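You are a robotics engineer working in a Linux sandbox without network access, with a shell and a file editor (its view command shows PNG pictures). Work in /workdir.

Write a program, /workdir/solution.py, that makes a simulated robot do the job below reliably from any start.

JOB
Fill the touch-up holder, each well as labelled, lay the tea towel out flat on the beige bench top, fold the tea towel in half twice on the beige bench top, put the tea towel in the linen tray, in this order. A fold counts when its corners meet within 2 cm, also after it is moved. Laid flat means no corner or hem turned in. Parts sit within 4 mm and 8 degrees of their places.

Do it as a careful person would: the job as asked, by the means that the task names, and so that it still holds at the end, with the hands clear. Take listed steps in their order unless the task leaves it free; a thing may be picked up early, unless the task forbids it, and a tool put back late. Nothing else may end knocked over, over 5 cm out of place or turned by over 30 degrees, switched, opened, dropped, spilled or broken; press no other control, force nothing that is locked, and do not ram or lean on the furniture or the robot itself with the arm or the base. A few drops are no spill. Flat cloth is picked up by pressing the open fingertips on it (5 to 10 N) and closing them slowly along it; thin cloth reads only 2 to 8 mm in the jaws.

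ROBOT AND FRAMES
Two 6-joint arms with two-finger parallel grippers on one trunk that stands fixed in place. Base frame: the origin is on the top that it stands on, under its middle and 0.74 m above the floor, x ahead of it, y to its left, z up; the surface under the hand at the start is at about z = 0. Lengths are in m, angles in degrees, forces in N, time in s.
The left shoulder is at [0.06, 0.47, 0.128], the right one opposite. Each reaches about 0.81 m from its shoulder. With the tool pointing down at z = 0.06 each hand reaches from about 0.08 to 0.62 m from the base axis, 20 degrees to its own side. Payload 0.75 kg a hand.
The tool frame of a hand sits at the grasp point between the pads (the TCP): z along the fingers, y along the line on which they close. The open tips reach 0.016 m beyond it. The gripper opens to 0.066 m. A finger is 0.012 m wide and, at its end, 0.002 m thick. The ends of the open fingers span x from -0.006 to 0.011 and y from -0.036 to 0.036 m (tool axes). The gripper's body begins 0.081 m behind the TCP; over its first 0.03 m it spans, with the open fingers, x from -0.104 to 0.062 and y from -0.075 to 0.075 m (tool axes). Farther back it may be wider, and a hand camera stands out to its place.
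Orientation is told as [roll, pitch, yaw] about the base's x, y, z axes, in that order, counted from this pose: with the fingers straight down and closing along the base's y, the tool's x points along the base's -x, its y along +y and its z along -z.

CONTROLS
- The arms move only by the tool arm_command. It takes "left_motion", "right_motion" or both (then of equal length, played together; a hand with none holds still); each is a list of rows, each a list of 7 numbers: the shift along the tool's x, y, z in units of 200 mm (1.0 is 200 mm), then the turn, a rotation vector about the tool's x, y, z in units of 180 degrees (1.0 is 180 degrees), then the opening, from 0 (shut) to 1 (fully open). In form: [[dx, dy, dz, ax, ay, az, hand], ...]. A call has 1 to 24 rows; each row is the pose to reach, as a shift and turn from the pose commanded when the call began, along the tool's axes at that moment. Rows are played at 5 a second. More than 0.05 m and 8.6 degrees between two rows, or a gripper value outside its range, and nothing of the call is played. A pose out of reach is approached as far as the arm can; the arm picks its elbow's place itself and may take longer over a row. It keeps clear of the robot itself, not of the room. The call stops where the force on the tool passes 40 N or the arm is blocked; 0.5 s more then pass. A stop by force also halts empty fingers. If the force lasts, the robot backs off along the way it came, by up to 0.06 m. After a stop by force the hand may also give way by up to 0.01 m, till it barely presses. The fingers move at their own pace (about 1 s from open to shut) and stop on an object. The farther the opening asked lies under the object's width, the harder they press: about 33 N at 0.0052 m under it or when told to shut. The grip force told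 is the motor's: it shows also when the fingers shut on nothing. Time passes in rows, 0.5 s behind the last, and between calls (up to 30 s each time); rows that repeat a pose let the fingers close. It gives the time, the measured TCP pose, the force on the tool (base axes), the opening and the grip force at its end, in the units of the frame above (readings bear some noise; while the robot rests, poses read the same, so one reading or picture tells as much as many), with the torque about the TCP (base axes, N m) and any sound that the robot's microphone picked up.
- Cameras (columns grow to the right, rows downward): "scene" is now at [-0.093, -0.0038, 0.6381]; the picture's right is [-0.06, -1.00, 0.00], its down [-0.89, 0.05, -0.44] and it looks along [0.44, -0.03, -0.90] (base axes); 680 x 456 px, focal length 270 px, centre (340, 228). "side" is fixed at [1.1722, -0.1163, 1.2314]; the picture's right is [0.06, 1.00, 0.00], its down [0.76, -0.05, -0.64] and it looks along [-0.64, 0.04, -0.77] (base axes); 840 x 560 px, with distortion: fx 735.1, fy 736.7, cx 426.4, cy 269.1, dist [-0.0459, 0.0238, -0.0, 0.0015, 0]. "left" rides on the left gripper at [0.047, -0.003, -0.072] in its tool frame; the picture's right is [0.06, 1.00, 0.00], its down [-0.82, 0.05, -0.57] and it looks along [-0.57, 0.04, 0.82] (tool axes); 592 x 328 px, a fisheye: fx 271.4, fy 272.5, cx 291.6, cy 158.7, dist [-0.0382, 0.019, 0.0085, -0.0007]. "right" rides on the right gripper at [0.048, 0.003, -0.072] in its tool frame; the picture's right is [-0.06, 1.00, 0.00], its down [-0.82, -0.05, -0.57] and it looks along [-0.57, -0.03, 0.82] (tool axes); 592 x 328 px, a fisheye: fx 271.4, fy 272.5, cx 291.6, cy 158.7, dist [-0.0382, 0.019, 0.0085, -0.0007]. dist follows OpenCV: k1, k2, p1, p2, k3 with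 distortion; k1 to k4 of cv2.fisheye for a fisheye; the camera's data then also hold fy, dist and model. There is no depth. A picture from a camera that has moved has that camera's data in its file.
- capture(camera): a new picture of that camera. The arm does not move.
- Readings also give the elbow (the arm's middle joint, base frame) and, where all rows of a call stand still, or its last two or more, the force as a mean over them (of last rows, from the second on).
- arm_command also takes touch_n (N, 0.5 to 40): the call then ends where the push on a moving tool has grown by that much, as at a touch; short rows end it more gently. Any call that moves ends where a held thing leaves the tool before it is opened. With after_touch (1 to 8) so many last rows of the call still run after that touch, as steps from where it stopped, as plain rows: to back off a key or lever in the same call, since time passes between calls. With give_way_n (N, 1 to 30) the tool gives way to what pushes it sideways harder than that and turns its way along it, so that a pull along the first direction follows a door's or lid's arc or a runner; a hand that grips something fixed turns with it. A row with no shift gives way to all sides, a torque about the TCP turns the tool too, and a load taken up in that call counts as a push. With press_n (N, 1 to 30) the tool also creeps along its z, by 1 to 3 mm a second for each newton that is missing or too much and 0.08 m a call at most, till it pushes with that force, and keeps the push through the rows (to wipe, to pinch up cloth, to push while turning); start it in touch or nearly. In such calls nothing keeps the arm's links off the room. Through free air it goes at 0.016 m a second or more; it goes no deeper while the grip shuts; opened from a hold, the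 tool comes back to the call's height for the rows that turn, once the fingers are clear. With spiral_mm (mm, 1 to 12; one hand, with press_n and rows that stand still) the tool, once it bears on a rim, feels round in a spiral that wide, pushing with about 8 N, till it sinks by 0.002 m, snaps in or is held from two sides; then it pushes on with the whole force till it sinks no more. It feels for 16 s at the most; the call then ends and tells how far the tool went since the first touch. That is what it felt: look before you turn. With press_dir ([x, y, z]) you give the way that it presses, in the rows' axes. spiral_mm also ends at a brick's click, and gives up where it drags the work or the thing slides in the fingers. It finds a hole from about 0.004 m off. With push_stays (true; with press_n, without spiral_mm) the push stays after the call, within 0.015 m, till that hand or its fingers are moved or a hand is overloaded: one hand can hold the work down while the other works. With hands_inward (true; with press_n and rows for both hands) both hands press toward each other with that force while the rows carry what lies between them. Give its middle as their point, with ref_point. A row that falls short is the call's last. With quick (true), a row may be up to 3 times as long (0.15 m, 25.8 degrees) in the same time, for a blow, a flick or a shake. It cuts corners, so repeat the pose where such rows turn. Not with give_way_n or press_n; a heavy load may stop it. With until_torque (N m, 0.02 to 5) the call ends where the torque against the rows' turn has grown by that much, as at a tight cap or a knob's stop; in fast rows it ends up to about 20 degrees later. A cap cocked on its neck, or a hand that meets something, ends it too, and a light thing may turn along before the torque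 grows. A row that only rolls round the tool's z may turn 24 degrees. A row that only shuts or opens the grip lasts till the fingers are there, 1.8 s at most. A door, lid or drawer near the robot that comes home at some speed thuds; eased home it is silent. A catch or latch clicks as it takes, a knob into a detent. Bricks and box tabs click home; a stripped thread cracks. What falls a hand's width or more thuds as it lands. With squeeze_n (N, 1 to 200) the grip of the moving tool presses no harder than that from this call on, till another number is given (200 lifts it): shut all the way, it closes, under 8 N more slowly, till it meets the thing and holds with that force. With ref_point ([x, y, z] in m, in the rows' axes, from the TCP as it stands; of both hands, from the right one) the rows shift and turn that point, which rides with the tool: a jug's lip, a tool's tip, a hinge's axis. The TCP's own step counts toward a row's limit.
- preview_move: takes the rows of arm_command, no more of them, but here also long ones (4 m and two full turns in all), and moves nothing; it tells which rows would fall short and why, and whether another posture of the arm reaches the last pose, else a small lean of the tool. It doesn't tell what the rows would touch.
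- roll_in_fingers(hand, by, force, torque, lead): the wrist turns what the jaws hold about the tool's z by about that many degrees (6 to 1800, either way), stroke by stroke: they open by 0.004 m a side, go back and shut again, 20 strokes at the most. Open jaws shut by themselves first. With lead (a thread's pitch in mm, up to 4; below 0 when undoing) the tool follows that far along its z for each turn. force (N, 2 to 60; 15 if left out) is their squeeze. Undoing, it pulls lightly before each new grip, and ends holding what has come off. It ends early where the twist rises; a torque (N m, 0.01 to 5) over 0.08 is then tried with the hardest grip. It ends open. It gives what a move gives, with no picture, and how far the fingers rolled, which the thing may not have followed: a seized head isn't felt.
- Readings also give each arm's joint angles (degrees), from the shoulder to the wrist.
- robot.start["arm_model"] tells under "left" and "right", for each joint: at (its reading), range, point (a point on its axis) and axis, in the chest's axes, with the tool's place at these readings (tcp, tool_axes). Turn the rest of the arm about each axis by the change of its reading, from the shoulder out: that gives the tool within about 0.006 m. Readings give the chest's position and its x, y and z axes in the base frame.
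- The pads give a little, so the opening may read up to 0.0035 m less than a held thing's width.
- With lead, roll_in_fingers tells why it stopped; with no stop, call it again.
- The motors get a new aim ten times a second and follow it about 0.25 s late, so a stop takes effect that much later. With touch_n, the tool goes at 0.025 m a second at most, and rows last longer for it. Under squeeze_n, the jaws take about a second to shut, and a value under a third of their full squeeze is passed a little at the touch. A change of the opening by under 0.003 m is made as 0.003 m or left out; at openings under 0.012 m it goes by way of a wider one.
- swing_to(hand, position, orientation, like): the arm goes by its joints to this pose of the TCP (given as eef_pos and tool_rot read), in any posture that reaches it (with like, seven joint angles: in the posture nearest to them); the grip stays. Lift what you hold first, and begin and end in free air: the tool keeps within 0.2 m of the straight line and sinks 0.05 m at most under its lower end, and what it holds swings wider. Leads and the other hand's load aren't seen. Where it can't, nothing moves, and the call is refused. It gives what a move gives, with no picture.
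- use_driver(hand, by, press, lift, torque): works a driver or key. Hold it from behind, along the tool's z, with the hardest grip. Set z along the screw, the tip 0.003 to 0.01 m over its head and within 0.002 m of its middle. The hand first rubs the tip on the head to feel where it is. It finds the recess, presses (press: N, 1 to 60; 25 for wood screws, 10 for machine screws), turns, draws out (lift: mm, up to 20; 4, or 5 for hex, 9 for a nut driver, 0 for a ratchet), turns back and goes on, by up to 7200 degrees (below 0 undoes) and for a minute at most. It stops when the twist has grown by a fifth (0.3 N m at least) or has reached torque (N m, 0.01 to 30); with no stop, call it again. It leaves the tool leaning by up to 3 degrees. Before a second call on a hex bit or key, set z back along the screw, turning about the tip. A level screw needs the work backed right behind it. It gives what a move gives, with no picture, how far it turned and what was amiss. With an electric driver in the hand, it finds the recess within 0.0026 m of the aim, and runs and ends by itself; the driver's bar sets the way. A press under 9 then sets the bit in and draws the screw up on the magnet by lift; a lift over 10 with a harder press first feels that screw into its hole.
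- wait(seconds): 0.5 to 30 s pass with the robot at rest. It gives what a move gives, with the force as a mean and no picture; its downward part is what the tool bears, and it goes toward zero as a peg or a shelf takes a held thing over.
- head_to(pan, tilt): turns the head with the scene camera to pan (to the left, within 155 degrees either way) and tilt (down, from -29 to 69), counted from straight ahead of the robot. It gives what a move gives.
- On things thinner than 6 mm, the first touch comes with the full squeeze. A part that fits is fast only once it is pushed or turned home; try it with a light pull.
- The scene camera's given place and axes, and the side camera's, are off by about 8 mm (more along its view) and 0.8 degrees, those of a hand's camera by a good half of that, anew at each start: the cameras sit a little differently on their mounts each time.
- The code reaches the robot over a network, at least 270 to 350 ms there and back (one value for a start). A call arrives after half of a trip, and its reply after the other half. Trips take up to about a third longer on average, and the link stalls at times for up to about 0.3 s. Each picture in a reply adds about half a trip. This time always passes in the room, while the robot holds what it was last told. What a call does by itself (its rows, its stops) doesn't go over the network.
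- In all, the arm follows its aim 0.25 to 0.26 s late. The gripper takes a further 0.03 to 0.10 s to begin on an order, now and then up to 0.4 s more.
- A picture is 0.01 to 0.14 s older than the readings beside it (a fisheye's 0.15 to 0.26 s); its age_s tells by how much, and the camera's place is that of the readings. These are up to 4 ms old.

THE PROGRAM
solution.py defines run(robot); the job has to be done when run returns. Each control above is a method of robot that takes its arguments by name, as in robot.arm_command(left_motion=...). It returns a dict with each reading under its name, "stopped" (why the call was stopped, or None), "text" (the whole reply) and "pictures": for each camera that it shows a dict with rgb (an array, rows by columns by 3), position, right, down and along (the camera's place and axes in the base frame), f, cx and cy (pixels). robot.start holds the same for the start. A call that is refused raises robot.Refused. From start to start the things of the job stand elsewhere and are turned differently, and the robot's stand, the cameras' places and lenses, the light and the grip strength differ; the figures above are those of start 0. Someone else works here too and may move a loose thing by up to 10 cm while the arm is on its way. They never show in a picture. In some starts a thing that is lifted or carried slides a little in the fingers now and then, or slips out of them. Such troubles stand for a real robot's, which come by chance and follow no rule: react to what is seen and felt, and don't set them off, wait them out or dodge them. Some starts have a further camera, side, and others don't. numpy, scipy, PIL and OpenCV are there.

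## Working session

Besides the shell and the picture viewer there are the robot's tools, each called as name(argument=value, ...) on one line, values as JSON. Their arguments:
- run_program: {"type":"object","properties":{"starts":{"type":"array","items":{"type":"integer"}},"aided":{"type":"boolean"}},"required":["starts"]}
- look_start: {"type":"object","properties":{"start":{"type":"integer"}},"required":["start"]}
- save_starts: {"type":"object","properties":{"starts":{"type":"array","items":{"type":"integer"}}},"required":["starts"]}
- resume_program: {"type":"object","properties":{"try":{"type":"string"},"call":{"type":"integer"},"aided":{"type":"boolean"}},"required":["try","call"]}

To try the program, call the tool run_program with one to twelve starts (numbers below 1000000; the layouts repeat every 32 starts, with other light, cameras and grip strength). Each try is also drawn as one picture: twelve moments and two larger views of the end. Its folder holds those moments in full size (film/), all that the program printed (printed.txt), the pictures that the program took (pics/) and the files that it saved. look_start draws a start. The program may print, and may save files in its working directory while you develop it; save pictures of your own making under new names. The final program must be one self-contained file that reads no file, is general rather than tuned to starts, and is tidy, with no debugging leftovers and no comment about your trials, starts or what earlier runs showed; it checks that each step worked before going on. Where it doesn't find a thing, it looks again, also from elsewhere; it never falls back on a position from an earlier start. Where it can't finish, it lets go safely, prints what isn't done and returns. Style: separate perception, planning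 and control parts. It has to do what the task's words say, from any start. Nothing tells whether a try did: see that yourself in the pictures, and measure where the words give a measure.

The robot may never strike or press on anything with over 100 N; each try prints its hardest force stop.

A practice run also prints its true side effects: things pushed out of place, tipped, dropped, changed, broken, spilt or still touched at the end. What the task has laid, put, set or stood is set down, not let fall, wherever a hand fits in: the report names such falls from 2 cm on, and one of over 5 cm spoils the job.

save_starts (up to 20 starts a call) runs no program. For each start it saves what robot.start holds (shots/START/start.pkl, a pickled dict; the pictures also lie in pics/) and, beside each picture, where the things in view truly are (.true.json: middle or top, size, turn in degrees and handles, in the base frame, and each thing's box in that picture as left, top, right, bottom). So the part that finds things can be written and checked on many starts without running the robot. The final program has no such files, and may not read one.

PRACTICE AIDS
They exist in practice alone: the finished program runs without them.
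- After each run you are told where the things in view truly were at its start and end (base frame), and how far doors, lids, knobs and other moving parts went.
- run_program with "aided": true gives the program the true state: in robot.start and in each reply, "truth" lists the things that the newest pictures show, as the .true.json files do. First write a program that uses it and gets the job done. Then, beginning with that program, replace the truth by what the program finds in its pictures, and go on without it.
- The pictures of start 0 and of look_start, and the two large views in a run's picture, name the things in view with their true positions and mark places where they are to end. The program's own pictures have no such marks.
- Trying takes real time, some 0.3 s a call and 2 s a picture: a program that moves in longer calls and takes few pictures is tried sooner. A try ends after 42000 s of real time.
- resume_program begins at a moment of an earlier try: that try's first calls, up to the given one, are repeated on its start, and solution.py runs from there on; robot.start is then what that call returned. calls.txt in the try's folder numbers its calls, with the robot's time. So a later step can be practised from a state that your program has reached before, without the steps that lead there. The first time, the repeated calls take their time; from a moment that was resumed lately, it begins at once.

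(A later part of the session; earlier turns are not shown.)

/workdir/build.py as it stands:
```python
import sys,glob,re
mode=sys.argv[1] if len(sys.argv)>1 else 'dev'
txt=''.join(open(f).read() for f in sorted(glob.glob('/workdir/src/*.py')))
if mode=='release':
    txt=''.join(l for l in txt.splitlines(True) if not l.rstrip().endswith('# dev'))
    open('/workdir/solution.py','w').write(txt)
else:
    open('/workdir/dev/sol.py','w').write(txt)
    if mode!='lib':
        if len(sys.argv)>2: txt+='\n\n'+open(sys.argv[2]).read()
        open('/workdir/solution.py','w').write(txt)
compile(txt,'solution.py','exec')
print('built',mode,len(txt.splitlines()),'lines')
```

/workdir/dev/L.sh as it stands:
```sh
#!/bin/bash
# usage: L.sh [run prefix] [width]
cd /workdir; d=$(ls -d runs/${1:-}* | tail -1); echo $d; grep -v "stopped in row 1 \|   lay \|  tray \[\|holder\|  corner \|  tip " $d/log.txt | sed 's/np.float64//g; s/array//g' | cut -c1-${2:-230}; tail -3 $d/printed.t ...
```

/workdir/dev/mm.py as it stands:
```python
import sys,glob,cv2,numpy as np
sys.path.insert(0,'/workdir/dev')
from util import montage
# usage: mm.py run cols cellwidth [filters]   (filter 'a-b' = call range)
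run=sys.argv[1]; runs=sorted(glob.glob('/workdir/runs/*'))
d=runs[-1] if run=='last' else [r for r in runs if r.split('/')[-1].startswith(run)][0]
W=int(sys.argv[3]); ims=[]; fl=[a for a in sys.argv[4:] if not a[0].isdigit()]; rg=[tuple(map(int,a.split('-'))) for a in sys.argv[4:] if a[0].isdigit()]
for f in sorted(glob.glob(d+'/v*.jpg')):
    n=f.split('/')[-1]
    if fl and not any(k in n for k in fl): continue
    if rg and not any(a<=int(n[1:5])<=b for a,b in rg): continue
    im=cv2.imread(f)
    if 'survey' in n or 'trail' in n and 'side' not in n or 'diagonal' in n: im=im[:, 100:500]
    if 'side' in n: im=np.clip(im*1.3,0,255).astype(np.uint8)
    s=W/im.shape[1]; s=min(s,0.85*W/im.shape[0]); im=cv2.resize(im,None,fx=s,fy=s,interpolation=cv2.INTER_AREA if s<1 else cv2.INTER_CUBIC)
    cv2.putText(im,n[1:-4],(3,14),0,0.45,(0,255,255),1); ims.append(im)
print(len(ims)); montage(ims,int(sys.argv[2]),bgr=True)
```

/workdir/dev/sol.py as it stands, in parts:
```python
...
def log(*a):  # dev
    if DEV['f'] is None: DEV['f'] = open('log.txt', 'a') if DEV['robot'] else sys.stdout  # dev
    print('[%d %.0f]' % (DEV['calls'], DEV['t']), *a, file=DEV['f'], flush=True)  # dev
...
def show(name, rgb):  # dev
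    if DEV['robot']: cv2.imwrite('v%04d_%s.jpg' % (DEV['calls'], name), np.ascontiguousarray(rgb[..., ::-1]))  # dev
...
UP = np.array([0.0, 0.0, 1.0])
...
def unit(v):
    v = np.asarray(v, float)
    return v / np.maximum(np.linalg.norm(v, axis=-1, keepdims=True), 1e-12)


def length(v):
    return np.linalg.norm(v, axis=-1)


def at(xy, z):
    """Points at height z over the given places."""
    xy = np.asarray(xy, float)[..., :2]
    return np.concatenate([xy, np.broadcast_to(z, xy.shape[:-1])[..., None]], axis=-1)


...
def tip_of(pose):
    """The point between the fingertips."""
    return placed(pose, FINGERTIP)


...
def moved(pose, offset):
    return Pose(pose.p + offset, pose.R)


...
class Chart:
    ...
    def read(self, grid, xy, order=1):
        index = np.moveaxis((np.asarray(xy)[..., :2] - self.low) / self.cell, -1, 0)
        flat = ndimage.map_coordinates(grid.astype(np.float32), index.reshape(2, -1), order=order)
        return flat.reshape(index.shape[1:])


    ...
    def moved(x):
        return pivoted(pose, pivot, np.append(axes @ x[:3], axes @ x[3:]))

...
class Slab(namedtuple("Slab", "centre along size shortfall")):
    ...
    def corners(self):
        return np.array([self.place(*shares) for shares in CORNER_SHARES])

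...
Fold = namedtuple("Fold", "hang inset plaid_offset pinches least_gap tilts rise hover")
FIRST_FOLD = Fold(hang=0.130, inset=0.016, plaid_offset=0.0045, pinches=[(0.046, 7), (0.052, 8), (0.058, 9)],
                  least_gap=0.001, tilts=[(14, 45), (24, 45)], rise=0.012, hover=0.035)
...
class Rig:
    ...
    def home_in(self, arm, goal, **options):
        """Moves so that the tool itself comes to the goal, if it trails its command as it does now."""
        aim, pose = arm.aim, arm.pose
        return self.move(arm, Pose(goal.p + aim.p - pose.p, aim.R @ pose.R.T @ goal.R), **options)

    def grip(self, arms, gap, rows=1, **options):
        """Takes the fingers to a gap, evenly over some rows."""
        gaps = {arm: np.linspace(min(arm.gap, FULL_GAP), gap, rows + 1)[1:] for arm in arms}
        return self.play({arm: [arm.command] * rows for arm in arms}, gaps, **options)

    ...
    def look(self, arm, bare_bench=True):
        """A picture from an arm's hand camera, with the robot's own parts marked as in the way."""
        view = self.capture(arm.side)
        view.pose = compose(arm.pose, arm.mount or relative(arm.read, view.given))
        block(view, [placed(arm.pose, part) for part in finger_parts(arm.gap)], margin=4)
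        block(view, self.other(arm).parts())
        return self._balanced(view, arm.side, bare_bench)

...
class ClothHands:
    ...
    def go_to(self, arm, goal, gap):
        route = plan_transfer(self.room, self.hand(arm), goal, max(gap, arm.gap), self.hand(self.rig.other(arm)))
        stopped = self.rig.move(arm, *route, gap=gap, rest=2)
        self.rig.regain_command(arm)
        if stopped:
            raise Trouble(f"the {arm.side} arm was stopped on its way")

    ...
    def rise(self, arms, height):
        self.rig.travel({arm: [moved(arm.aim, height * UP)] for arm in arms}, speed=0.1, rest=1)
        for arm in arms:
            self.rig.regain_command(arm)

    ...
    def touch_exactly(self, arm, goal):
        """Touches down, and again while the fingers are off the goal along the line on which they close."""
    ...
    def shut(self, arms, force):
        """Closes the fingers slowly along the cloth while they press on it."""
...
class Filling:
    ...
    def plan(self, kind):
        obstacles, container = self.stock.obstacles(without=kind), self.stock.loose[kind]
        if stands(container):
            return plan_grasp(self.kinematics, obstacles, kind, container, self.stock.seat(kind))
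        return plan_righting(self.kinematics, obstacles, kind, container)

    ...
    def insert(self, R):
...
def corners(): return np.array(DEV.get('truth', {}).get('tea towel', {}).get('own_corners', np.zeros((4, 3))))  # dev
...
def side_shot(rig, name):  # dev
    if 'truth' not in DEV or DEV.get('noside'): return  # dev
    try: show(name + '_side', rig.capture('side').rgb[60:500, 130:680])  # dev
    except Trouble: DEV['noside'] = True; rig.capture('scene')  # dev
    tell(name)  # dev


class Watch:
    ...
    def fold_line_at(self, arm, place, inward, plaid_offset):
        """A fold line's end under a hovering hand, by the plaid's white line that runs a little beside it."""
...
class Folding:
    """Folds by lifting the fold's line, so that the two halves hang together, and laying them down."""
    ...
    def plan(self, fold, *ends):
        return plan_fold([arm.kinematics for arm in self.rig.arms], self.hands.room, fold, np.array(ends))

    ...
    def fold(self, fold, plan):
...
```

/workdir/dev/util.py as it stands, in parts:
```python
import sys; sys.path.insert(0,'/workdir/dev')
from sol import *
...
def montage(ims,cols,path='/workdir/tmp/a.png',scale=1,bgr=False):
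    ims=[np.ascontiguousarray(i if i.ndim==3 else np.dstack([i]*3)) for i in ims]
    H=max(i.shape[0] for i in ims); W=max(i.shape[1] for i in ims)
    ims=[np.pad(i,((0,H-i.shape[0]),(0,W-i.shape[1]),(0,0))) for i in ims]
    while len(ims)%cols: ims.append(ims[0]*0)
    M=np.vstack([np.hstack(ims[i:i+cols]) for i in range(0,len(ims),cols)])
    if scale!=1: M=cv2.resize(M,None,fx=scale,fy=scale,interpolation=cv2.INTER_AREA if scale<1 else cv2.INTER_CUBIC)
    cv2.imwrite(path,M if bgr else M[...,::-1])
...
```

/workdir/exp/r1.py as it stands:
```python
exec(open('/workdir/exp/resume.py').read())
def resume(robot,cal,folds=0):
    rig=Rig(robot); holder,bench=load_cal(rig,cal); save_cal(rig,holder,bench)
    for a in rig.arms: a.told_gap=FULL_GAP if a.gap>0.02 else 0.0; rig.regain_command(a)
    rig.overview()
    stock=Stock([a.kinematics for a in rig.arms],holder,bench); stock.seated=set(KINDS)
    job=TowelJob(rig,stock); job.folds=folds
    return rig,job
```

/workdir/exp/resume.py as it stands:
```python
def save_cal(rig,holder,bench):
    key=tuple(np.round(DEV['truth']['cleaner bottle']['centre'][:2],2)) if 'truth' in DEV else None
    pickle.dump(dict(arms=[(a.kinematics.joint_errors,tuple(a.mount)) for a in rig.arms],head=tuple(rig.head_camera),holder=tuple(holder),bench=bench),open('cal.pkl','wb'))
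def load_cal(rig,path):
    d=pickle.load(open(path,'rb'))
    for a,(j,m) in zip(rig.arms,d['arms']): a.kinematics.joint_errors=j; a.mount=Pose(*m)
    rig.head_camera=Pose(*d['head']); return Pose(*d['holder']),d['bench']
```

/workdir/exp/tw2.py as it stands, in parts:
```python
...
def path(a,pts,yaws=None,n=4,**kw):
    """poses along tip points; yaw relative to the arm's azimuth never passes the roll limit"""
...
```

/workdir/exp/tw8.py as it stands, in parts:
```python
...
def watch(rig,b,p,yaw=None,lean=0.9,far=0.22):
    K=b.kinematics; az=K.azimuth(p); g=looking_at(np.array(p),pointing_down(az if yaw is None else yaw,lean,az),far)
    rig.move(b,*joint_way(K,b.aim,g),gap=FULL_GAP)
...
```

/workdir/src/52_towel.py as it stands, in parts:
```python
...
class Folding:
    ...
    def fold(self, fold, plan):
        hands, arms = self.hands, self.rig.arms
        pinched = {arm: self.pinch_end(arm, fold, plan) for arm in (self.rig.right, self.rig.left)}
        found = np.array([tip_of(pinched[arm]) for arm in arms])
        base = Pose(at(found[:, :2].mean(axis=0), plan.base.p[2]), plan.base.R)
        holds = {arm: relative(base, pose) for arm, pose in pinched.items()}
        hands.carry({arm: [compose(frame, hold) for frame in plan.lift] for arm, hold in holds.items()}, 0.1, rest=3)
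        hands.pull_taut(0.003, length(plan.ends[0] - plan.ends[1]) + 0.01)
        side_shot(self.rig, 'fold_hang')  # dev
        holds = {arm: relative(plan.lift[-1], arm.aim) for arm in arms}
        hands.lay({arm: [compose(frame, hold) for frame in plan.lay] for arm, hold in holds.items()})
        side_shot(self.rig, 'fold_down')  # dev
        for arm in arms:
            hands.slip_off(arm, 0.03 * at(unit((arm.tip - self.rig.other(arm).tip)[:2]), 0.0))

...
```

resume_program(try="runs/058_start0", call=438, aided=true)

```text
start 0: the program ran to its end; ended at 928 s after 51 calls; force stops 0; side effects: none; picture: runs/060_start0/film.png
truly, at the start (base frame, m): cleaner bottle middle [0.035, 0.133, 0.053], turned -175.0 degrees; swab tube middle [0.122, 0.154, 0.043], turned -133.0 degrees; cavity paint pot middle [0.221, 0.215, 0.03], turned 92.0 degrees; primer pot middle [0.304, 0.379, 0.03], turned -76.0 degrees; thinner bottle middle [0.389, 0.181, 0.04], turned 47.0 degrees; polish jar middle [0.181, 0.385, 0.028], turned 116.0 degrees; grease pot middle [0.268, 0.461, 0.028], turned -78.0 degrees; brush tube middle [0.024, 0.278, 0.043], turned 170.0 degrees; sanding paste pot middle [0.326, 0.313, 0.028], turned -26.0 degrees; tea towel middle [0.434, -0.061, 0.021], its own corners [[0.446, -0.108, 0.002], [0.314, -0.132, 0.01], [0.495, 0.01, 0.03], [0.559, -0.116, 0.001]], 22% lying open; beige bench top top [0.26, -0.02, 0.0], turned 90.0 degrees; tray top [0.41, -0.415, 0.004], turned 90.0 degrees; touch-up holder middle [0.475, 0.32, 0.016], turned 90.0 degrees; linen tray middle [0.41, -0.415, 0.015], turned 90.0 degrees
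truly, at the end (base frame, m): cleaner bottle middle [0.403, 0.261, 0.059], turned -161.0 degrees; swab tube middle [0.402, 0.322, 0.049], turned -78.0 degrees; cavity paint pot middle [0.402, 0.383, 0.036], turned 136.0 degrees; primer pot middle [0.464, 0.262, 0.036], turned -83.0 degrees; thinner bottle middle [0.463, 0.321, 0.046], turned 38.0 degrees; polish jar middle [0.465, 0.382, 0.034], turned 139.0 degrees; grease pot middle [0.525, 0.261, 0.034], turned -100.0 degrees; brush tube middle [0.526, 0.321, 0.049], turned -106.0 degrees; sanding paste pot middle [0.526, 0.382, 0.034], turned -5.0 degrees; tea towel middle [0.278, -0.025, 0.005], its own corners [[0.408, -0.015, 0.004], [0.372, 0.054, 0.006], [0.369, 0.055, 0.001], [0.38, -0.03, 0.001]], 29% lying open; beige bench top top [0.26, -0.02, 0.0], turned 90.0 degrees; tray top [0.41, -0.415, 0.004], turned 90.0 degrees; linen tray middle [0.41, -0.415, 0.015], turned 90.0 degrees; touch-up holder middle [0.469, 0.322, 0.016], turned 90.0 degrees; steel parts dish middle [0.12, 0.81, 0.191], turned 90.0 degrees
END the towel is not in the tray
```

```bash
cd /workdir; dev/L.sh 059; dev/L.sh 060
```

```text
runs/059_start0
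[3 834] VARIANT rise=0.025,least_gap=0.001
[4 834] STEP folds 1 TRUE [[534, 25, 5], [529, 25, 7], [109, 79, 3], [107, 83, 1]] 01 5 32 5 03 431 12 423 02 428 13 426 open 0.51 top 0.01
[4 834]   head size [450. 153.] shortfall 11 area 0.065 [ 0.3062 -0.0185] lane -0.038
[6 840] strip TRUE [[534, 25, 5], [529, 25, 7], [109, 79, 3], [107, 83, 1]] 01 5 32 5 03 431 12 423 02 428 13 426 open 0.51 top 0.01
[6 840]   size [444. 150.] shortfall 8 turn -7.2 [ 0.3083 -0.0186]
[6 840]    fold plan (30, 30) [ 0.178 -0.01 ] [([ 25., -97.]), ([30., 83.])] room [(0.021), (0.03)] margin [(0.2), (0.06)]
[8 844]   line right [8.4 3.8]
[8 844]   true end [ 26.  140.6]
[10 848]    touch right miss -1.2 [1.5 2.9 4.3]
[13 853]    level right -0.24/-1.06/6 -0.37/-0.85/10 -0.11/0.26/10 at [ 0.2978 -0.0692  0.0052]
[17 863]   SHUT right 0.048 8 gap 0.0046 0.0046 [ 0.2991 -0.0695  0.0285]
[18 863] pinched TRUE [[520, 6, 5], [515, 5, 7], [114, 63, 3], [112, 66, 1]] 01 5 32 4 03 412 12 405 02 410 13 408 open 0.47 top 0.044
[20 868]   line left [ 2. -2.]
[20 868]   true end [ -1.9 -22.5]
[22 872]    touch left miss 0.1 [-0.4 -4.   0.9]
[24 875]    level left 0.92/1.14/4 0.35/-0.46/9 at [0.3177 0.0394 0.0019]
[28 889]   SHUT left 0.048 8 gap 0.0065 0.0063 [0.3193 0.0385 0.0251]
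[29 889] pinched TRUE [[503, 20, 6], [485, 24, 7], [128, 69, 3], [126, 72, 1]] 01 18 32 4 03 381 12 360 02 378 13 362 open 0.44 top 0.048
[34 899]    pull [0.114 0.115 0.116] [ 3.5  8.2 13.4] 0.0056 0.0045
[35 899] fold_hang TRUE [[495, 85, 19], [494, 88, 42], [486, 79, 20], [492, 80, 16]] 01 23 32 7 03 7 12 25 02 11 13 27 open 0.07 top 0.23
[48 917] fold_down TRUE [[373, 62, 8], [359, 60, 10], [364, 54, 1], [376, 55, 4]] 01 14 32 12 03 9 12 12 02 14 13 19 open 0.25 top 0.03
[55 936] end TRUE [[372, 62, 8], [358, 60, 10], [363, 54, 1], [375, 55, 4]] 01 14 32 12 03 9 12 12 02 14 13 19 open 0.26 top 0.015
END the towel is not in the tray
runs/060_start0
[3 834] VARIANT rise=0.0,least_gap=0.001
[4 834] STEP folds 1 TRUE [[534, 25, 5], [529, 25, 7], [109, 79, 3], [107, 83, 1]] 01 5 32 5 03 431 12 423 02 428 13 426 open 0.51 top 0.01
[4 834]   head size [451. 154.] shortfall 11 area 0.065 [ 0.306  -0.0186] lane -0.038
[6 840] strip TRUE [[534, 25, 5], [529, 25, 7], [109, 79, 3], [107, 83, 1]] 01 5 32 5 03 431 12 423 02 428 13 426 open 0.51 top 0.01
[6 840]   size [444. 150.] shortfall 9 turn -7.2 [ 0.3078 -0.0185]
[6 840]    fold plan (30, 30) [ 0.178 -0.01 ] [([ 25., -97.]), ([30., 83.])] room [(0.021), (0.03)] margin [(0.2), (0.06)]
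[8 844]   line right [7.8 4.8]
[8 844]   true end [ 25.8 139.5]
[10 848]    touch right miss -1.6 [2.  2.8 4.3]
[12 851]    level right -0.51/-1.35/6 -0.21/0.07/10 at [ 0.2982 -0.0685  0.0053]
[13 858]    stopped: stopped in row 10 (right hand): the held thing left the tool; the commanded pose is now the measured one
[14 860]   SHUT right 0.048 8 gap 0.0045 0.0045 [ 0.3027 -0.0628  0.0052]
[15 860] pinched TRUE [[527, 9, 5], [522, 9, 7], [111, 63, 3], [109, 66, 1]] 01 5 32 4 03 422 12 415 02 419 13 417 open 0.49 top 0.022
[17 865]   line left [  3.4 -11.9]
[17 865]   true end [ -1.7 -30.1]
[19 870]    touch left miss 0.5 [ 0.3 -1.5  1. ]
[21 872]    level left 0.80/0.99/4 0.54/0.13/10 at [0.3209 0.0506 0.0021]
[22 877]   SHUT left 0.048 8 gap 0.0025 0.0025 [0.3226 0.0506 0.0021]
[23 877] pinched TRUE [[527, 10, 6], [515, 14, 7], [134, 85, 3], [122, 80, 1]] 01 13 32 13 03 411 12 388 02 400 13 399 open 0.47 top 0.024
[28 888]    pull [0.119 0.122 0.123] [ 3.8  6.5 12. ] 0.0025 0.0043
[29 888] fold_hang TRUE [[496, -7, 1], [501, 34, 20], [490, 35, 15], [468, -12, 1]] 01 45 32 54 03 28 12 12 02 45 13 60 open 0.07 top 0.237
[42 906] fold_down TRUE [[410, -15, 4], [375, 56, 5], [371, 56, 1], [382, -29, 1]] 01 79 32 86 03 31 12 6 02 81 13 85 open 0.29 top 0.032
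[51 927] end TRUE [[408, -15, 4], [372, 54, 6], [369, 55, 1], [380, -30, 1]] 01 78 32 86 03 32 12 6 02 80 13 85 open 0.29 top 0.032
END the towel is not in the tray
```

```bash
cd /workdir; ls runs | tail -3; python3 dev/mm.py 059 4 340
```

```text
058_start0
059_start0
060_start0
9
```

View /workdir/tmp/a.png

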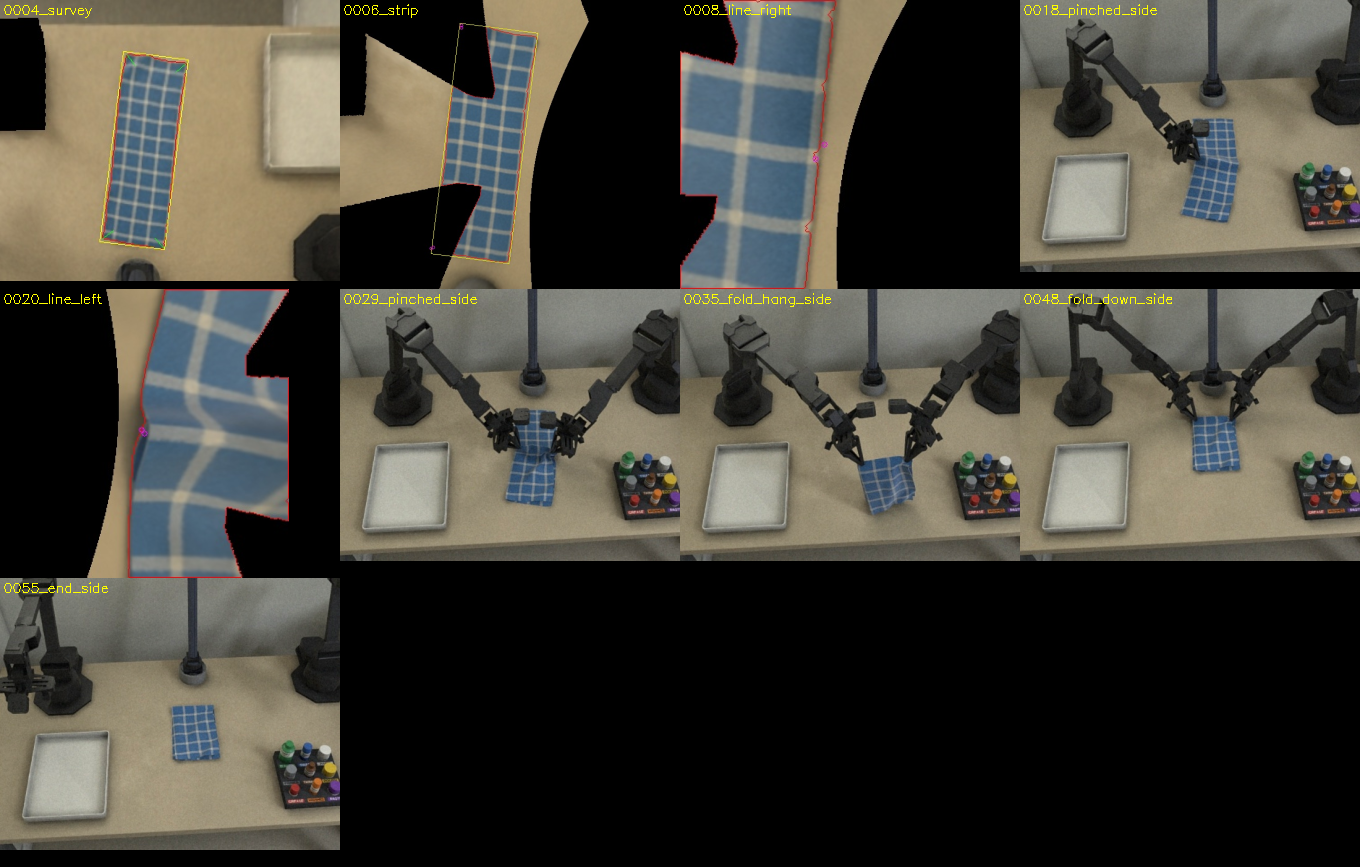

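```bash
cd /workdir; grep -h -A10 "^def iron" exp/tw*.py | cut -c1-300 | head -50; grep -h "^def bis" exp/*.py | cut -c1-200; grep -h "f2\|turned\|pinch corners" runs/045_start0/log.txt | cut -c1-220; for r in 040 041 042 043; do grep -h "iron\|f1 SPREAD\|f2 SPREAD" runs/${r}_start0/log.txt | cut -c1-200; done
```

```text
def iron(rig,a,t,d,inset=0.028):
    g=plan_pinch(rig,a,t+inset*d,d,0.066); approach(rig,a,g,0.03,0.12); touch(rig,a,g); level(rig,[a],5)
    rig.grip([a],0.066,rows=9,press_n=5,press_dir=down(a)); rise(rig,a)
def lay_frames(end,n,half,tilt,drag=None,low=0.008):
    F=lambda s,z,t: Pose(at(end-s*n,z),about_z(heading(n))@about_y(t))
    top=half-0.012; z1=top-LAY['dip']; s1=z1-0.01+LAY['drag']; k=LAY['hang_tilt']
    return [F(s1+LAY['shallow']+0.015,top+0.022,tilt*k),F(s1+LAY['shallow'],top+0.004,tilt*k),F(s1,z1,tilt*(0.2+0.8*k)),F(LAY['drag']+0.02,0.035,tilt),F(LAY['drag']*0.5,low+0.006,tilt),F(0,low,tilt)]
def lift_frames(base,half,first):
    high=half+0.015; mid=Pose(at(base.p,high),base.R)
    return [base,raised(base,0.03),mid,first]
def plan_mlift(rig,spots,u,gap,half,end,n,tilt,z=0.0,drag=0.04):
def bis(c,i): return unit(unit(c[(i+1)%4]-c[i])+unit(c[i-1]-c[i]))[:2]
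[41 753]   after pinch corners [[22, -6, 0], [-17, -4, 0], [-16, -2, 0], [19, -1, 0]] sides [254. 437. 258. 436.] open 0.88 top 0.019
[80 827] turned SPREAD 01 5 32 2 03 432 12 435 02 434 13 433 [[216, -15, 2], [217, -13, 6], [-217, 14, 2], [-215, 15, 1]] top 0.008
[95 856]   after pinch corners [[-14, 0, 0], [-14, 0, 0], [24, -6, 1], [22, -7, 0]] sides [  5. 397.   2. 396.] open 0.45 top 0.027
[103 869] f2hang SPREAD 01 15 32 3 03 5 12 20 02 8 13 19 [[2, -2, 12], [6, 9, 21], [-5, -4, 10], [-2, -3, 9]] top 0.228
[138 899] f2down SPREAD 01 4 32 6 03 10 12 12 02 10 13 13 [[3, 3, 3], [3, 6, 5], [-5, -2, 1], [0, -6, 2]] top 0.028
[146 914] f2 SPREAD 01 3 32 7 03 9 12 15 02 12 13 12 [[4, -1, 4], [7, -2, 5], [-6, 5, 1], [-5, -3, 2]] top 0.028
```

```bash
cd /workdir && cat > exp/f2.py <<'E'
exec(open('/workdir/exp/r1.py').read())
import fcntl
def variant():
    with open('/workdir/tmp/queue.txt','r+') as f:
        fcntl.flock(f,fcntl.LOCK_EX); lines=f.read().splitlines(); f.seek(0); f.truncate(); f.write('\n'.join(lines[1:])+'\n')
    v=eval('dict(%s)'%lines[0]); log('VARIANT',lines[0]); return v
V={}
plain=Folding.pinch_end
def pinch_end(self,arm,fold,plan):
    if arm is self.rig.right or fold is FIRST_FOLD: return plain(self,arm,fold,plan)
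    hands=self.hands; end,pose=plan.ends[0],plan.pinches[0]; gap=V.get('gap',0.048)
    hands.go_to(arm,moved(pose,fold.hover*UP),gap)
    found=self.watch.fold_line_at(arm,end,unit(plan.ends[1]-end),fold.plaid_offset)
    c=corners()[:,:2]; mid=c.mean(0); log('  true along',((mid-found)@unit(c[0]-c[3])*1000).round(1))
    goal=moved(pose,at(found-end+V.get('deeper',0.0)*unit(plan.ends[1]-end),0.0))
    if V.get('z') is not None:
        for h in (0.02,V['z']+0.004,V['z'],V['z']):
            self.rig.home_in(arm,moved(goal,h*UP),speed=0.04,rest=1); log('   at',((arm.tip-tip_of(goal))*1000).round(1),arm.force)
        show('before',self.rig.look(arm).rgb[0:280,100:490])
        self.rig.grip([arm],0.0,rows=10); self.rig.grip([arm],0.0,rows=2)
    else:
        hands.touch_exactly(arm,goal); hands.shut([arm],V['press'])
    pinched=arm.pose; show('shut',self.rig.look(arm).rgb[0:280,100:490])
    g0=arm.gap; hands.rise([arm],0.03); self.rig.home_in(arm,moved(pinched,fold.rise*UP),speed=0.05)
    log('  SHUT',arm.side,g0,arm.gap,tip_of(pinched)); side_shot(self.rig,'pinched')
    return pinched
Folding.pinch_end=pinch_end
def run(robot):
    global SECOND_FOLD
    rig,job=resume(robot,'/workdir/runs/016_start0/cal.pkl',1); V.update(variant()); job.STEPS=V.get('steps',1)
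    SECOND_FOLD=SECOND_FOLD._replace(**{k:v for k,v in V.items() if k in Fold._fields})
    try: job.run()
    except Trouble as t: print('END',t)
    side_shot(rig,'end')
E
python3 build.py dev exp/f2.py; printf 'rise=0.04,z=0.006\nrise=0.04,press=1\nrise=0.06,z=0.008,gap=0.055\n' > tmp/queue.txt
```

```text
built dev 2931 lines
```

resume_program(try="runs/058_start0", call=438, aided=true)

```text
start 0: the program ran to its end; ended at 938 s after 60 calls; force stops 0; side effects: none; picture: runs/061_start0/film.png
truly, at the start (base frame, m): cleaner bottle middle [0.035, 0.133, 0.053], turned -175.0 degrees; swab tube middle [0.122, 0.154, 0.043], turned -133.0 degrees; cavity paint pot middle [0.221, 0.215, 0.03], turned 92.0 degrees; primer pot middle [0.304, 0.379, 0.03], turned -76.0 degrees; thinner bottle middle [0.389, 0.181, 0.04], turned 47.0 degrees; polish jar middle [0.181, 0.385, 0.028], turned 116.0 degrees; grease pot middle [0.268, 0.461, 0.028], turned -78.0 degrees; brush tube middle [0.024, 0.278, 0.043], turned 170.0 degrees; sanding paste pot middle [0.326, 0.313, 0.028], turned -26.0 degrees; tea towel middle [0.434, -0.061, 0.021], its own corners [[0.446, -0.108, 0.002], [0.314, -0.132, 0.01], [0.495, 0.01, 0.03], [0.559, -0.116, 0.001]], 22% lying open; beige bench top top [0.26, -0.02, 0.0], turned 90.0 degrees; tray top [0.41, -0.415, 0.004], turned 90.0 degrees; touch-up holder middle [0.475, 0.32, 0.016], turned 90.0 degrees; linen tray middle [0.41, -0.415, 0.015], turned 90.0 degrees
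truly, at the end (base frame, m): cleaner bottle middle [0.403, 0.261, 0.059], turned -161.0 degrees; swab tube middle [0.402, 0.322, 0.049], turned -78.0 degrees; cavity paint pot middle [0.402, 0.383, 0.036], turned 136.0 degrees; primer pot middle [0.464, 0.262, 0.036], turned -83.0 degrees; thinner bottle middle [0.463, 0.321, 0.046], turned 38.0 degrees; polish jar middle [0.465, 0.382, 0.034], turned 139.0 degrees; grease pot middle [0.525, 0.261, 0.034], turned -100.0 degrees; brush tube middle [0.526, 0.321, 0.049], turned -106.0 degrees; sanding paste pot middle [0.526, 0.382, 0.034], turned -5.0 degrees; tea towel middle [0.263, -0.003, 0.005], its own corners [[0.373, 0.065, 0.007], [0.354, 0.069, 0.009], [0.34, 0.081, 0.001], [0.369, 0.061, 0.003]], 27% lying open; beige bench top top [0.26, -0.02, 0.0], turned 90.0 degrees; tray top [0.41, -0.415, 0.004], turned 90.0 degrees; linen tray middle [0.41, -0.415, 0.015], turned 90.0 degrees; touch-up holder middle [0.469, 0.322, 0.016], turned 90.0 degrees; steel parts dish middle [0.12, 0.81, 0.191], turned 90.0 degrees
END the towel is not in the tray
```

resume_program(try="runs/058_start0", call=438, aided=true)

```text
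start 0: the program ran to its end; ended at 931 s after 53 calls; force stops 0; side effects: none; picture: runs/062_start0/film.png
truly, at the start (base frame, m): cleaner bottle middle [0.035, 0.133, 0.053], turned -175.0 degrees; swab tube middle [0.122, 0.154, 0.043], turned -133.0 degrees; cavity paint pot middle [0.221, 0.215, 0.03], turned 92.0 degrees; primer pot middle [0.304, 0.379, 0.03], turned -76.0 degrees; thinner bottle middle [0.389, 0.181, 0.04], turned 47.0 degrees; polish jar middle [0.181, 0.385, 0.028], turned 116.0 degrees; grease pot middle [0.268, 0.461, 0.028], turned -78.0 degrees; brush tube middle [0.024, 0.278, 0.043], turned 170.0 degrees; sanding paste pot middle [0.326, 0.313, 0.028], turned -26.0 degrees; tea towel middle [0.434, -0.061, 0.021], its own corners [[0.446, -0.108, 0.002], [0.314, -0.132, 0.01], [0.495, 0.01, 0.03], [0.559, -0.116, 0.001]], 22% lying open; beige bench top top [0.26, -0.02, 0.0], turned 90.0 degrees; tray top [0.41, -0.415, 0.004], turned 90.0 degrees; touch-up holder middle [0.475, 0.32, 0.016], turned 90.0 degrees; linen tray middle [0.41, -0.415, 0.015], turned 90.0 degrees
truly, at the end (base frame, m): cleaner bottle middle [0.403, 0.261, 0.059], turned -161.0 degrees; swab tube middle [0.402, 0.322, 0.049], turned -78.0 degrees; cavity paint pot middle [0.402, 0.383, 0.036], turned 136.0 degrees; primer pot middle [0.464, 0.262, 0.036], turned -83.0 degrees; thinner bottle middle [0.463, 0.321, 0.046], turned 38.0 degrees; polish jar middle [0.465, 0.382, 0.034], turned 139.0 degrees; grease pot middle [0.525, 0.261, 0.034], turned -100.0 degrees; brush tube middle [0.526, 0.321, 0.049], turned -106.0 degrees; sanding paste pot middle [0.526, 0.382, 0.034], turned -5.0 degrees; tea towel middle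 [0.267, -0.009, 0.004], its own corners [[0.379, 0.056, 0.009], [0.356, 0.063, 0.009], [0.364, 0.052, 0.001], [0.374, 0.051, 0.006]], 27% lying open; beige bench top top [0.26, -0.02, 0.0], turned 90.0 degrees; tray top [0.41, -0.415, 0.004], turned 90.0 degrees; linen tray middle [0.41, -0.415, 0.015], turned 90.0 degrees; touch-up holder middle [0.469, 0.322, 0.016], turned 90.0 degrees; steel parts dish middle [0.12, 0.81, 0.191], turned 90.0 degrees
END the towel is not in the tray
```

resume_program(try="runs/058_start0", call=438, aided=true)

```text
start 0: the program ran to its end; ended at 934 s after 57 calls; force stops 0; side effects: none; picture: runs/063_start0/film.png
truly, at the start (base frame, m): cleaner bottle middle [0.035, 0.133, 0.053], turned -175.0 degrees; swab tube middle [0.122, 0.154, 0.043], turned -133.0 degrees; cavity paint pot middle [0.221, 0.215, 0.03], turned 92.0 degrees; primer pot middle [0.304, 0.379, 0.03], turned -76.0 degrees; thinner bottle middle [0.389, 0.181, 0.04], turned 47.0 degrees; polish jar middle [0.181, 0.385, 0.028], turned 116.0 degrees; grease pot middle [0.268, 0.461, 0.028], turned -78.0 degrees; brush tube middle [0.024, 0.278, 0.043], turned 170.0 degrees; sanding paste pot middle [0.326, 0.313, 0.028], turned -26.0 degrees; tea towel middle [0.434, -0.061, 0.021], its own corners [[0.446, -0.108, 0.002], [0.314, -0.132, 0.01], [0.495, 0.01, 0.03], [0.559, -0.116, 0.001]], 22% lying open; beige bench top top [0.26, -0.02, 0.0], turned 90.0 degrees; tray top [0.41, -0.415, 0.004], turned 90.0 degrees; touch-up holder middle [0.475, 0.32, 0.016], turned 90.0 degrees; linen tray middle [0.41, -0.415, 0.015], turned 90.0 degrees
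truly, at the end (base frame, m): cleaner bottle middle [0.403, 0.261, 0.059], turned -161.0 degrees; swab tube middle [0.402, 0.322, 0.049], turned -78.0 degrees; cavity paint pot middle [0.402, 0.383, 0.036], turned 136.0 degrees; primer pot middle [0.464, 0.262, 0.036], turned -83.0 degrees; thinner bottle middle [0.463, 0.321, 0.046], turned 38.0 degrees; polish jar middle [0.465, 0.382, 0.034], turned 139.0 degrees; grease pot middle [0.525, 0.261, 0.034], turned -100.0 degrees; brush tube middle [0.526, 0.321, 0.049], turned -106.0 degrees; sanding paste pot middle [0.526, 0.382, 0.034], turned -5.0 degrees; tea towel middle [0.254, 0.005, 0.007], its own corners [[0.343, 0.059, 0.003], [0.346, 0.066, 0.008], [0.32, 0.097, 0.001], [0.331, 0.095, 0.007]], 26% lying open; beige bench top top [0.26, -0.02, 0.0], turned 90.0 degrees; tray top [0.41, -0.415, 0.004], turned 90.0 degrees; linen tray middle [0.41, -0.415, 0.015], turned 90.0 degrees; touch-up holder middle [0.469, 0.322, 0.016], turned 90.0 degrees; steel parts dish middle [0.12, 0.81, 0.191], turned 90.0 degrees
END the towel is not in the tray
```

```bash
cd /workdir; for r in 061 062 063; do dev/L.sh $r | grep -v "STEP\|size\|strip\|plan"; done
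```

```text
runs/061_start0
[3 834] VARIANT rise=0.04,z=0.006
[8 844]   line right [8.4 4.3]
[8 844]   true end [ 26.1 140.4]
[10 848]    touch right miss -1.9 [2.2 2.6 4.3]
[14 854]    touch right miss -1.1 [1.6 3.4 4.3]
[16 857]    level right -0.71/-1.30/6 -0.69/-0.23/11 at [ 0.2977 -0.0695  0.0054]
[20 866]   SHUT right 0.048 8 gap 0.0043 0.0043 [ 0.3001 -0.067   0.0441]
[21 866] pinched TRUE [[518, 7, 5], [513, 6, 7], [117, 59, 3], [115, 62, 1]] 01 5 32 4 03 407 12 400 02 404 13 402 open 0.46 top 0.058
[23 872]   line left [3.5 0. ]
[23 872]   true along 0.0
[24 874]    at [ 1.3 -3.1 23.6] [-0.8  0.7  1.2]
[25 876]    at [ 1.1 -1.9 12.5] [ 0.8 -1.4  1.9]
[26 877]    at [0.2 0.4 6.4] [ 0.1 -1.1  2.1]
[27 878]    at [0.  0.6 5.8] [ 0.4 -1.   1.6]
[33 890]   SHUT left 0.0075 0.0043 [0.3173 0.0449 0.0039]
[34 890] pinched TRUE [[489, 27, 5], [484, 25, 7], [148, 71, 3], [139, 68, 1]] 01 6 32 10 03 352 12 339 02 344 13 348 open 0.4 top 0.071
[39 900]    pull [0.114 0.116 0.118] [ 6.7 10.9 15.3] 0.0043 0.0043
[40 900] fold_hang TRUE [[484, 67, 21], [484, 71, 42], [480, 83, 41], [482, 69, 19]] 01 21 32 26 03 3 12 13 02 26 13 23 open 0.07 top 0.243
[53 918] fold_down TRUE [[374, 65, 7], [355, 70, 9], [341, 82, 1], [370, 61, 3]] 01 20 32 36 03 7 12 20 02 38 13 18 open 0.25 top 0.042
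[60 937] end TRUE [[373, 65, 7], [354, 69, 9], [340, 81, 1], [369, 61, 3]] 01 20 32 35 03 7 12 20 02 37 13 18 open 0.27 top 0.041
END the towel is not in the tray
runs/062_start0
[3 834] VARIANT rise=0.04,press=1
[8 843]   line right [7.9 4.3]
[8 843]   true end [ 25.9 140.1]
[10 847]    touch right miss -1.0 [1.5 4.  4.3]
[12 850]    level right -0.47/-1.29/6 -0.28/-0.06/9 at [ 0.2977 -0.0689  0.0053]
[16 859]   SHUT right 0.048 8 gap 0.0046 0.0043 [ 0.2996 -0.0687  0.0427]
[17 859] pinched TRUE [[520, 5, 5], [514, 4, 7], [117, 61, 3], [115, 64, 1]] 01 6 32 4 03 409 12 401 02 407 13 404 open 0.47 top 0.057
[19 864]   line left [ 5.  -1.3]
[19 864]   true along 0.0
[21 868]    touch left miss 1.2 [ 0.8 -3.5  1.1]
[26 883]   SHUT left 0.0043 0.0043 [0.3201 0.0408 0.0024]
[27 883] pinched TRUE [[503, 18, 6], [490, 22, 7], [132, 66, 3], [130, 69, 1]] 01 14 32 4 03 377 12 361 02 374 13 363 open 0.43 top 0.061
[32 893]    pull [0.111 0.113 0.115] [ 7.5 11.5 15.6] 0.0042 0.0043
[33 893] fold_hang TRUE [[491, 82, 18], [483, 84, 49], [483, 76, 17], [488, 78, 14]] 01 32 32 6 03 6 12 33 02 10 13 36 open 0.07 top 0.229
[46 911] fold_down TRUE [[380, 56, 9], [357, 63, 9], [364, 52, 1], [375, 51, 6]] 01 24 32 12 03 8 12 15 02 18 13 22 open 0.27 top 0.028
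[53 930] end TRUE [[379, 56, 9], [356, 63, 9], [364, 52, 1], [374, 51, 6]] 01 24 32 11 03 8 12 16 02 17 13 22 open 0.27 top 0.026
END the towel is not in the tray
runs/063_start0
[3 834] VARIANT rise=0.06,z=0.008,gap=0.055
[8 843]   line right [7.9 4.3]
[8 843]   true end [ 25.7 140. ]
[10 847]    touch right miss -0.9 [1.3 2.9 4.3]
[12 850]    level right -0.40/-1.04/6 -0.30/0.34/10 at [ 0.2976 -0.0694  0.0053]
[13 855]    stopped: stopped in row 10 (right hand): the held thing left the tool; the commanded pose is now the measured one
[17 862]   SHUT right 0.048 8 gap 0.0046 0.0046 [ 0.302  -0.0616  0.063 ]
[18 862] pinched TRUE [[514, 5, 5], [508, 5, 7], [125, 56, 3], [123, 59, 1]] 01 6 32 4 03 395 12 386 02 392 13 389 open 0.45 top 0.078
[20 867]   line left [-19.9  -1.6]
[20 867]   true along 4.9
[21 869]    at [ 2.8 -4.8 24. ] [0.2 0.2 2.3]
[22 871]    at [ 0.5 -0.9 12.9] [ 1.2 -0.5  2.2]
[23 872]    at [-1.2  0.5  6.8] [ 1.2 -0.6  1.4]
[24 873]    at [-1.6  0.2  5.6] [-1.5  2.7  1. ]
[30 885]   SHUT left 0.0046 0.0046 [0.3145 0.0444 0.006 ]
[31 885] pinched TRUE [[473, 27, 5], [467, 28, 7], [179, 74, 3], [177, 77, 1]] 01 6 32 4 03 300 12 292 02 298 13 294 open 0.33 top 0.106
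[36 896]    pull [0.11  0.112 0.115] [ 4.6  8.3 11.7] 0.0045 0.0046
[37 896] fold_hang TRUE [[514, 59, 55], [524, 56, 60], [501, 84, 56], [509, 89, 52]] 01 12 32 10 03 31 12 36 02 28 13 37 open 0.08 top 0.25
[50 914] fold_down TRUE [[343, 59, 3], [346, 67, 7], [320, 97, 1], [331, 95, 7]] 01 9 32 13 03 38 12 40 02 44 13 32 open 0.24 top 0.05
[57 933] end TRUE [[343, 59, 3], [346, 66, 8], [320, 97, 1], [331, 95, 7]] 01 9 32 13 03 38 12 41 02 44 13 33 open 0.26 top 0.038
END the towel is not in the tray
```

```bash
cd /workdir; cat > dev/mr.py <<'E'
import sys,glob,cv2,numpy as np
sys.path.insert(0,'/workdir/dev')
from util import montage
# usage: mr.py run,run,... cols cellwidth filters   (side shots are cropped to the middle)
W=int(sys.argv[3]); ims=[]; fl=sys.argv[4:]
for run in sys.argv[1].split(','):
  for d in sorted(glob.glob('/workdir/runs/'+run+'*')):
    for f in sorted(glob.glob(d+'/v*.jpg')):
        n=f.split('/')[-1]
        if fl and not any(k in n for k in fl): continue
        im=cv2.imread(f)
        if 'side' in n: im=np.clip(im[120:370,170:450]*1.3,0,255).astype(np.uint8)
        s=min(W/im.shape[1],0.85*W/im.shape[0]); im=cv2.resize(im,None,fx=s,fy=s,interpolation=cv2.INTER_AREA if s<1 else cv2.INTER_CUBIC)
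        cv2.putText(im,d.split('/')[-1][:3]+d.split('start')[-1].join('  ')+n[1:-4],(3,14),0,0.45,(0,255,255),1); ims.append(im)
print(len(ims)); montage(ims,int(sys.argv[2]),bgr=True)
E
python3 dev/mr.py 061,062,063 4 340 shut hang down end
```

```text
12
```

View /workdir/tmp/a.png

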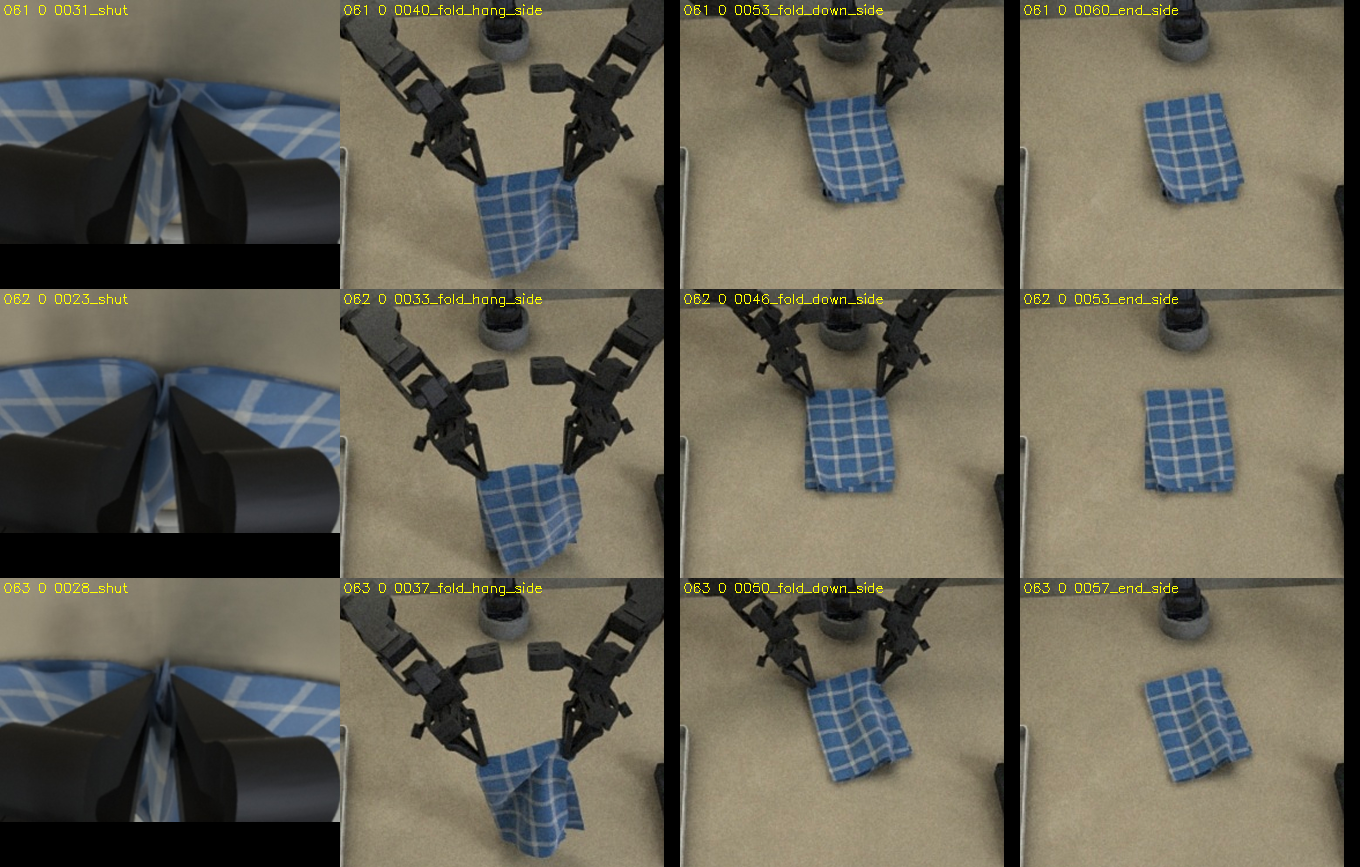

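```bash
cd /workdir && python3 - <<'E'
p='src/52_towel.py'; s=open(p).read()
s=s.replace("side_shot(self.rig, 'fold_hang')  # dev","side_shot(self.rig, 'fold_hang'); log('   tips', [a.tip for a in arms], 'from left tip', (length(corners() - arms[0].tip) * 1000).round())  # dev")
open(p,'w').write(s)
E
python3 build.py dev exp/f2.py; printf 'pinches=[(0.062,8)],rise=0.02,gap=0.036,z=0.006,hang=0.193\npinches=[(0.062,8)],rise=0.035,gap=0.03,z=0.014,hang=0.193\npinches=[(0.062,8)],rise=0.012,press=1,gap=0.048,hang=0.193\n' > tmp/queue.txt
```

```text
built dev 2931 lines
```

resume_program(try="runs/058_start0", call=438, aided=true)

```text
start 0: the program ran to its end; ended at 945 s after 56 calls; force stops 0; side effects: none; picture: runs/064_start0/film.png
truly, at the start (base frame, m): cleaner bottle middle [0.035, 0.133, 0.053], turned -175.0 degrees; swab tube middle [0.122, 0.154, 0.043], turned -133.0 degrees; cavity paint pot middle [0.221, 0.215, 0.03], turned 92.0 degrees; primer pot middle [0.304, 0.379, 0.03], turned -76.0 degrees; thinner bottle middle [0.389, 0.181, 0.04], turned 47.0 degrees; polish jar middle [0.181, 0.385, 0.028], turned 116.0 degrees; grease pot middle [0.268, 0.461, 0.028], turned -78.0 degrees; brush tube middle [0.024, 0.278, 0.043], turned 170.0 degrees; sanding paste pot middle [0.326, 0.313, 0.028], turned -26.0 degrees; tea towel middle [0.434, -0.061, 0.021], its own corners [[0.446, -0.108, 0.002], [0.314, -0.132, 0.01], [0.495, 0.01, 0.03], [0.559, -0.116, 0.001]], 22% lying open; beige bench top top [0.26, -0.02, 0.0], turned 90.0 degrees; tray top [0.41, -0.415, 0.004], turned 90.0 degrees; touch-up holder middle [0.475, 0.32, 0.016], turned 90.0 degrees; linen tray middle [0.41, -0.415, 0.015], turned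 90.0 degrees
truly, at the end (base frame, m): cleaner bottle middle [0.403, 0.261, 0.059], turned -161.0 degrees; swab tube middle [0.402, 0.322, 0.049], turned -78.0 degrees; cavity paint pot middle [0.402, 0.383, 0.036], turned 136.0 degrees; primer pot middle [0.464, 0.262, 0.036], turned -83.0 degrees; thinner bottle middle [0.463, 0.321, 0.046], turned 38.0 degrees; polish jar middle [0.465, 0.382, 0.034], turned 139.0 degrees; grease pot middle [0.525, 0.261, 0.034], turned -100.0 degrees; brush tube middle [0.526, 0.321, 0.049], turned -106.0 degrees; sanding paste pot middle [0.526, 0.382, 0.034], turned -5.0 degrees; tea towel middle [0.269, -0.012, 0.004], its own corners [[0.377, 0.057, 0.005], [0.37, 0.059, 0.008], [0.361, 0.049, 0.001], [0.378, 0.043, 0.001]], 27% lying open; beige bench top top [0.26, -0.02, 0.0], turned 90.0 degrees; tray top [0.41, -0.415, 0.004], turned 90.0 degrees; linen tray middle [0.41, -0.415, 0.015], turned 90.0 degrees; touch-up holder middle [0.469, 0.322, 0.016], turned 90.0 degrees; steel parts dish middle [0.12, 0.81, 0.191], turned 90.0 degrees
END the towel is not in the tray
```

resume_program(try="runs/058_start0", call=438, aided=true)

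```text
start 0: the program ran to its end; ended at 935 s after 56 calls; force stops 0; side effects: none; picture: runs/065_start0/film.png
truly, at the start (base frame, m): cleaner bottle middle [0.035, 0.133, 0.053], turned -175.0 degrees; swab tube middle [0.122, 0.154, 0.043], turned -133.0 degrees; cavity paint pot middle [0.221, 0.215, 0.03], turned 92.0 degrees; primer pot middle [0.304, 0.379, 0.03], turned -76.0 degrees; thinner bottle middle [0.389, 0.181, 0.04], turned 47.0 degrees; polish jar middle [0.181, 0.385, 0.028], turned 116.0 degrees; grease pot middle [0.268, 0.461, 0.028], turned -78.0 degrees; brush tube middle [0.024, 0.278, 0.043], turned 170.0 degrees; sanding paste pot middle [0.326, 0.313, 0.028], turned -26.0 degrees; tea towel middle [0.434, -0.061, 0.021], its own corners [[0.446, -0.108, 0.002], [0.314, -0.132, 0.01], [0.495, 0.01, 0.03], [0.559, -0.116, 0.001]], 22% lying open; beige bench top top [0.26, -0.02, 0.0], turned 90.0 degrees; tray top [0.41, -0.415, 0.004], turned 90.0 degrees; touch-up holder middle [0.475, 0.32, 0.016], turned 90.0 degrees; linen tray middle [0.41, -0.415, 0.015], turned 90.0 degrees
truly, at the end (base frame, m): cleaner bottle middle [0.403, 0.261, 0.059], turned -161.0 degrees; swab tube middle [0.402, 0.322, 0.049], turned -78.0 degrees; cavity paint pot middle [0.402, 0.383, 0.036], turned 136.0 degrees; primer pot middle [0.464, 0.262, 0.036], turned -83.0 degrees; thinner bottle middle [0.463, 0.321, 0.046], turned 38.0 degrees; polish jar middle [0.465, 0.382, 0.034], turned 139.0 degrees; grease pot middle [0.525, 0.261, 0.034], turned -100.0 degrees; brush tube middle [0.526, 0.321, 0.049], turned -106.0 degrees; sanding paste pot middle [0.526, 0.382, 0.034], turned -5.0 degrees; tea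 towel middle [0.266, -0.006, 0.004], its own corners [[0.373, 0.067, 0.005], [0.363, 0.07, 0.008], [0.353, 0.061, 0.001], [0.372, 0.053, 0.001]], 27% lying open; beige bench top top [0.26, -0.02, 0.0], turned 90.0 degrees; tray top [0.41, -0.415, 0.004], turned 90.0 degrees; linen tray middle [0.41, -0.415, 0.015], turned 90.0 degrees; touch-up holder middle [0.469, 0.322, 0.016], turned 90.0 degrees; steel parts dish middle [0.12, 0.81, 0.191], turned 90.0 degrees
END the towel is not in the tray
```

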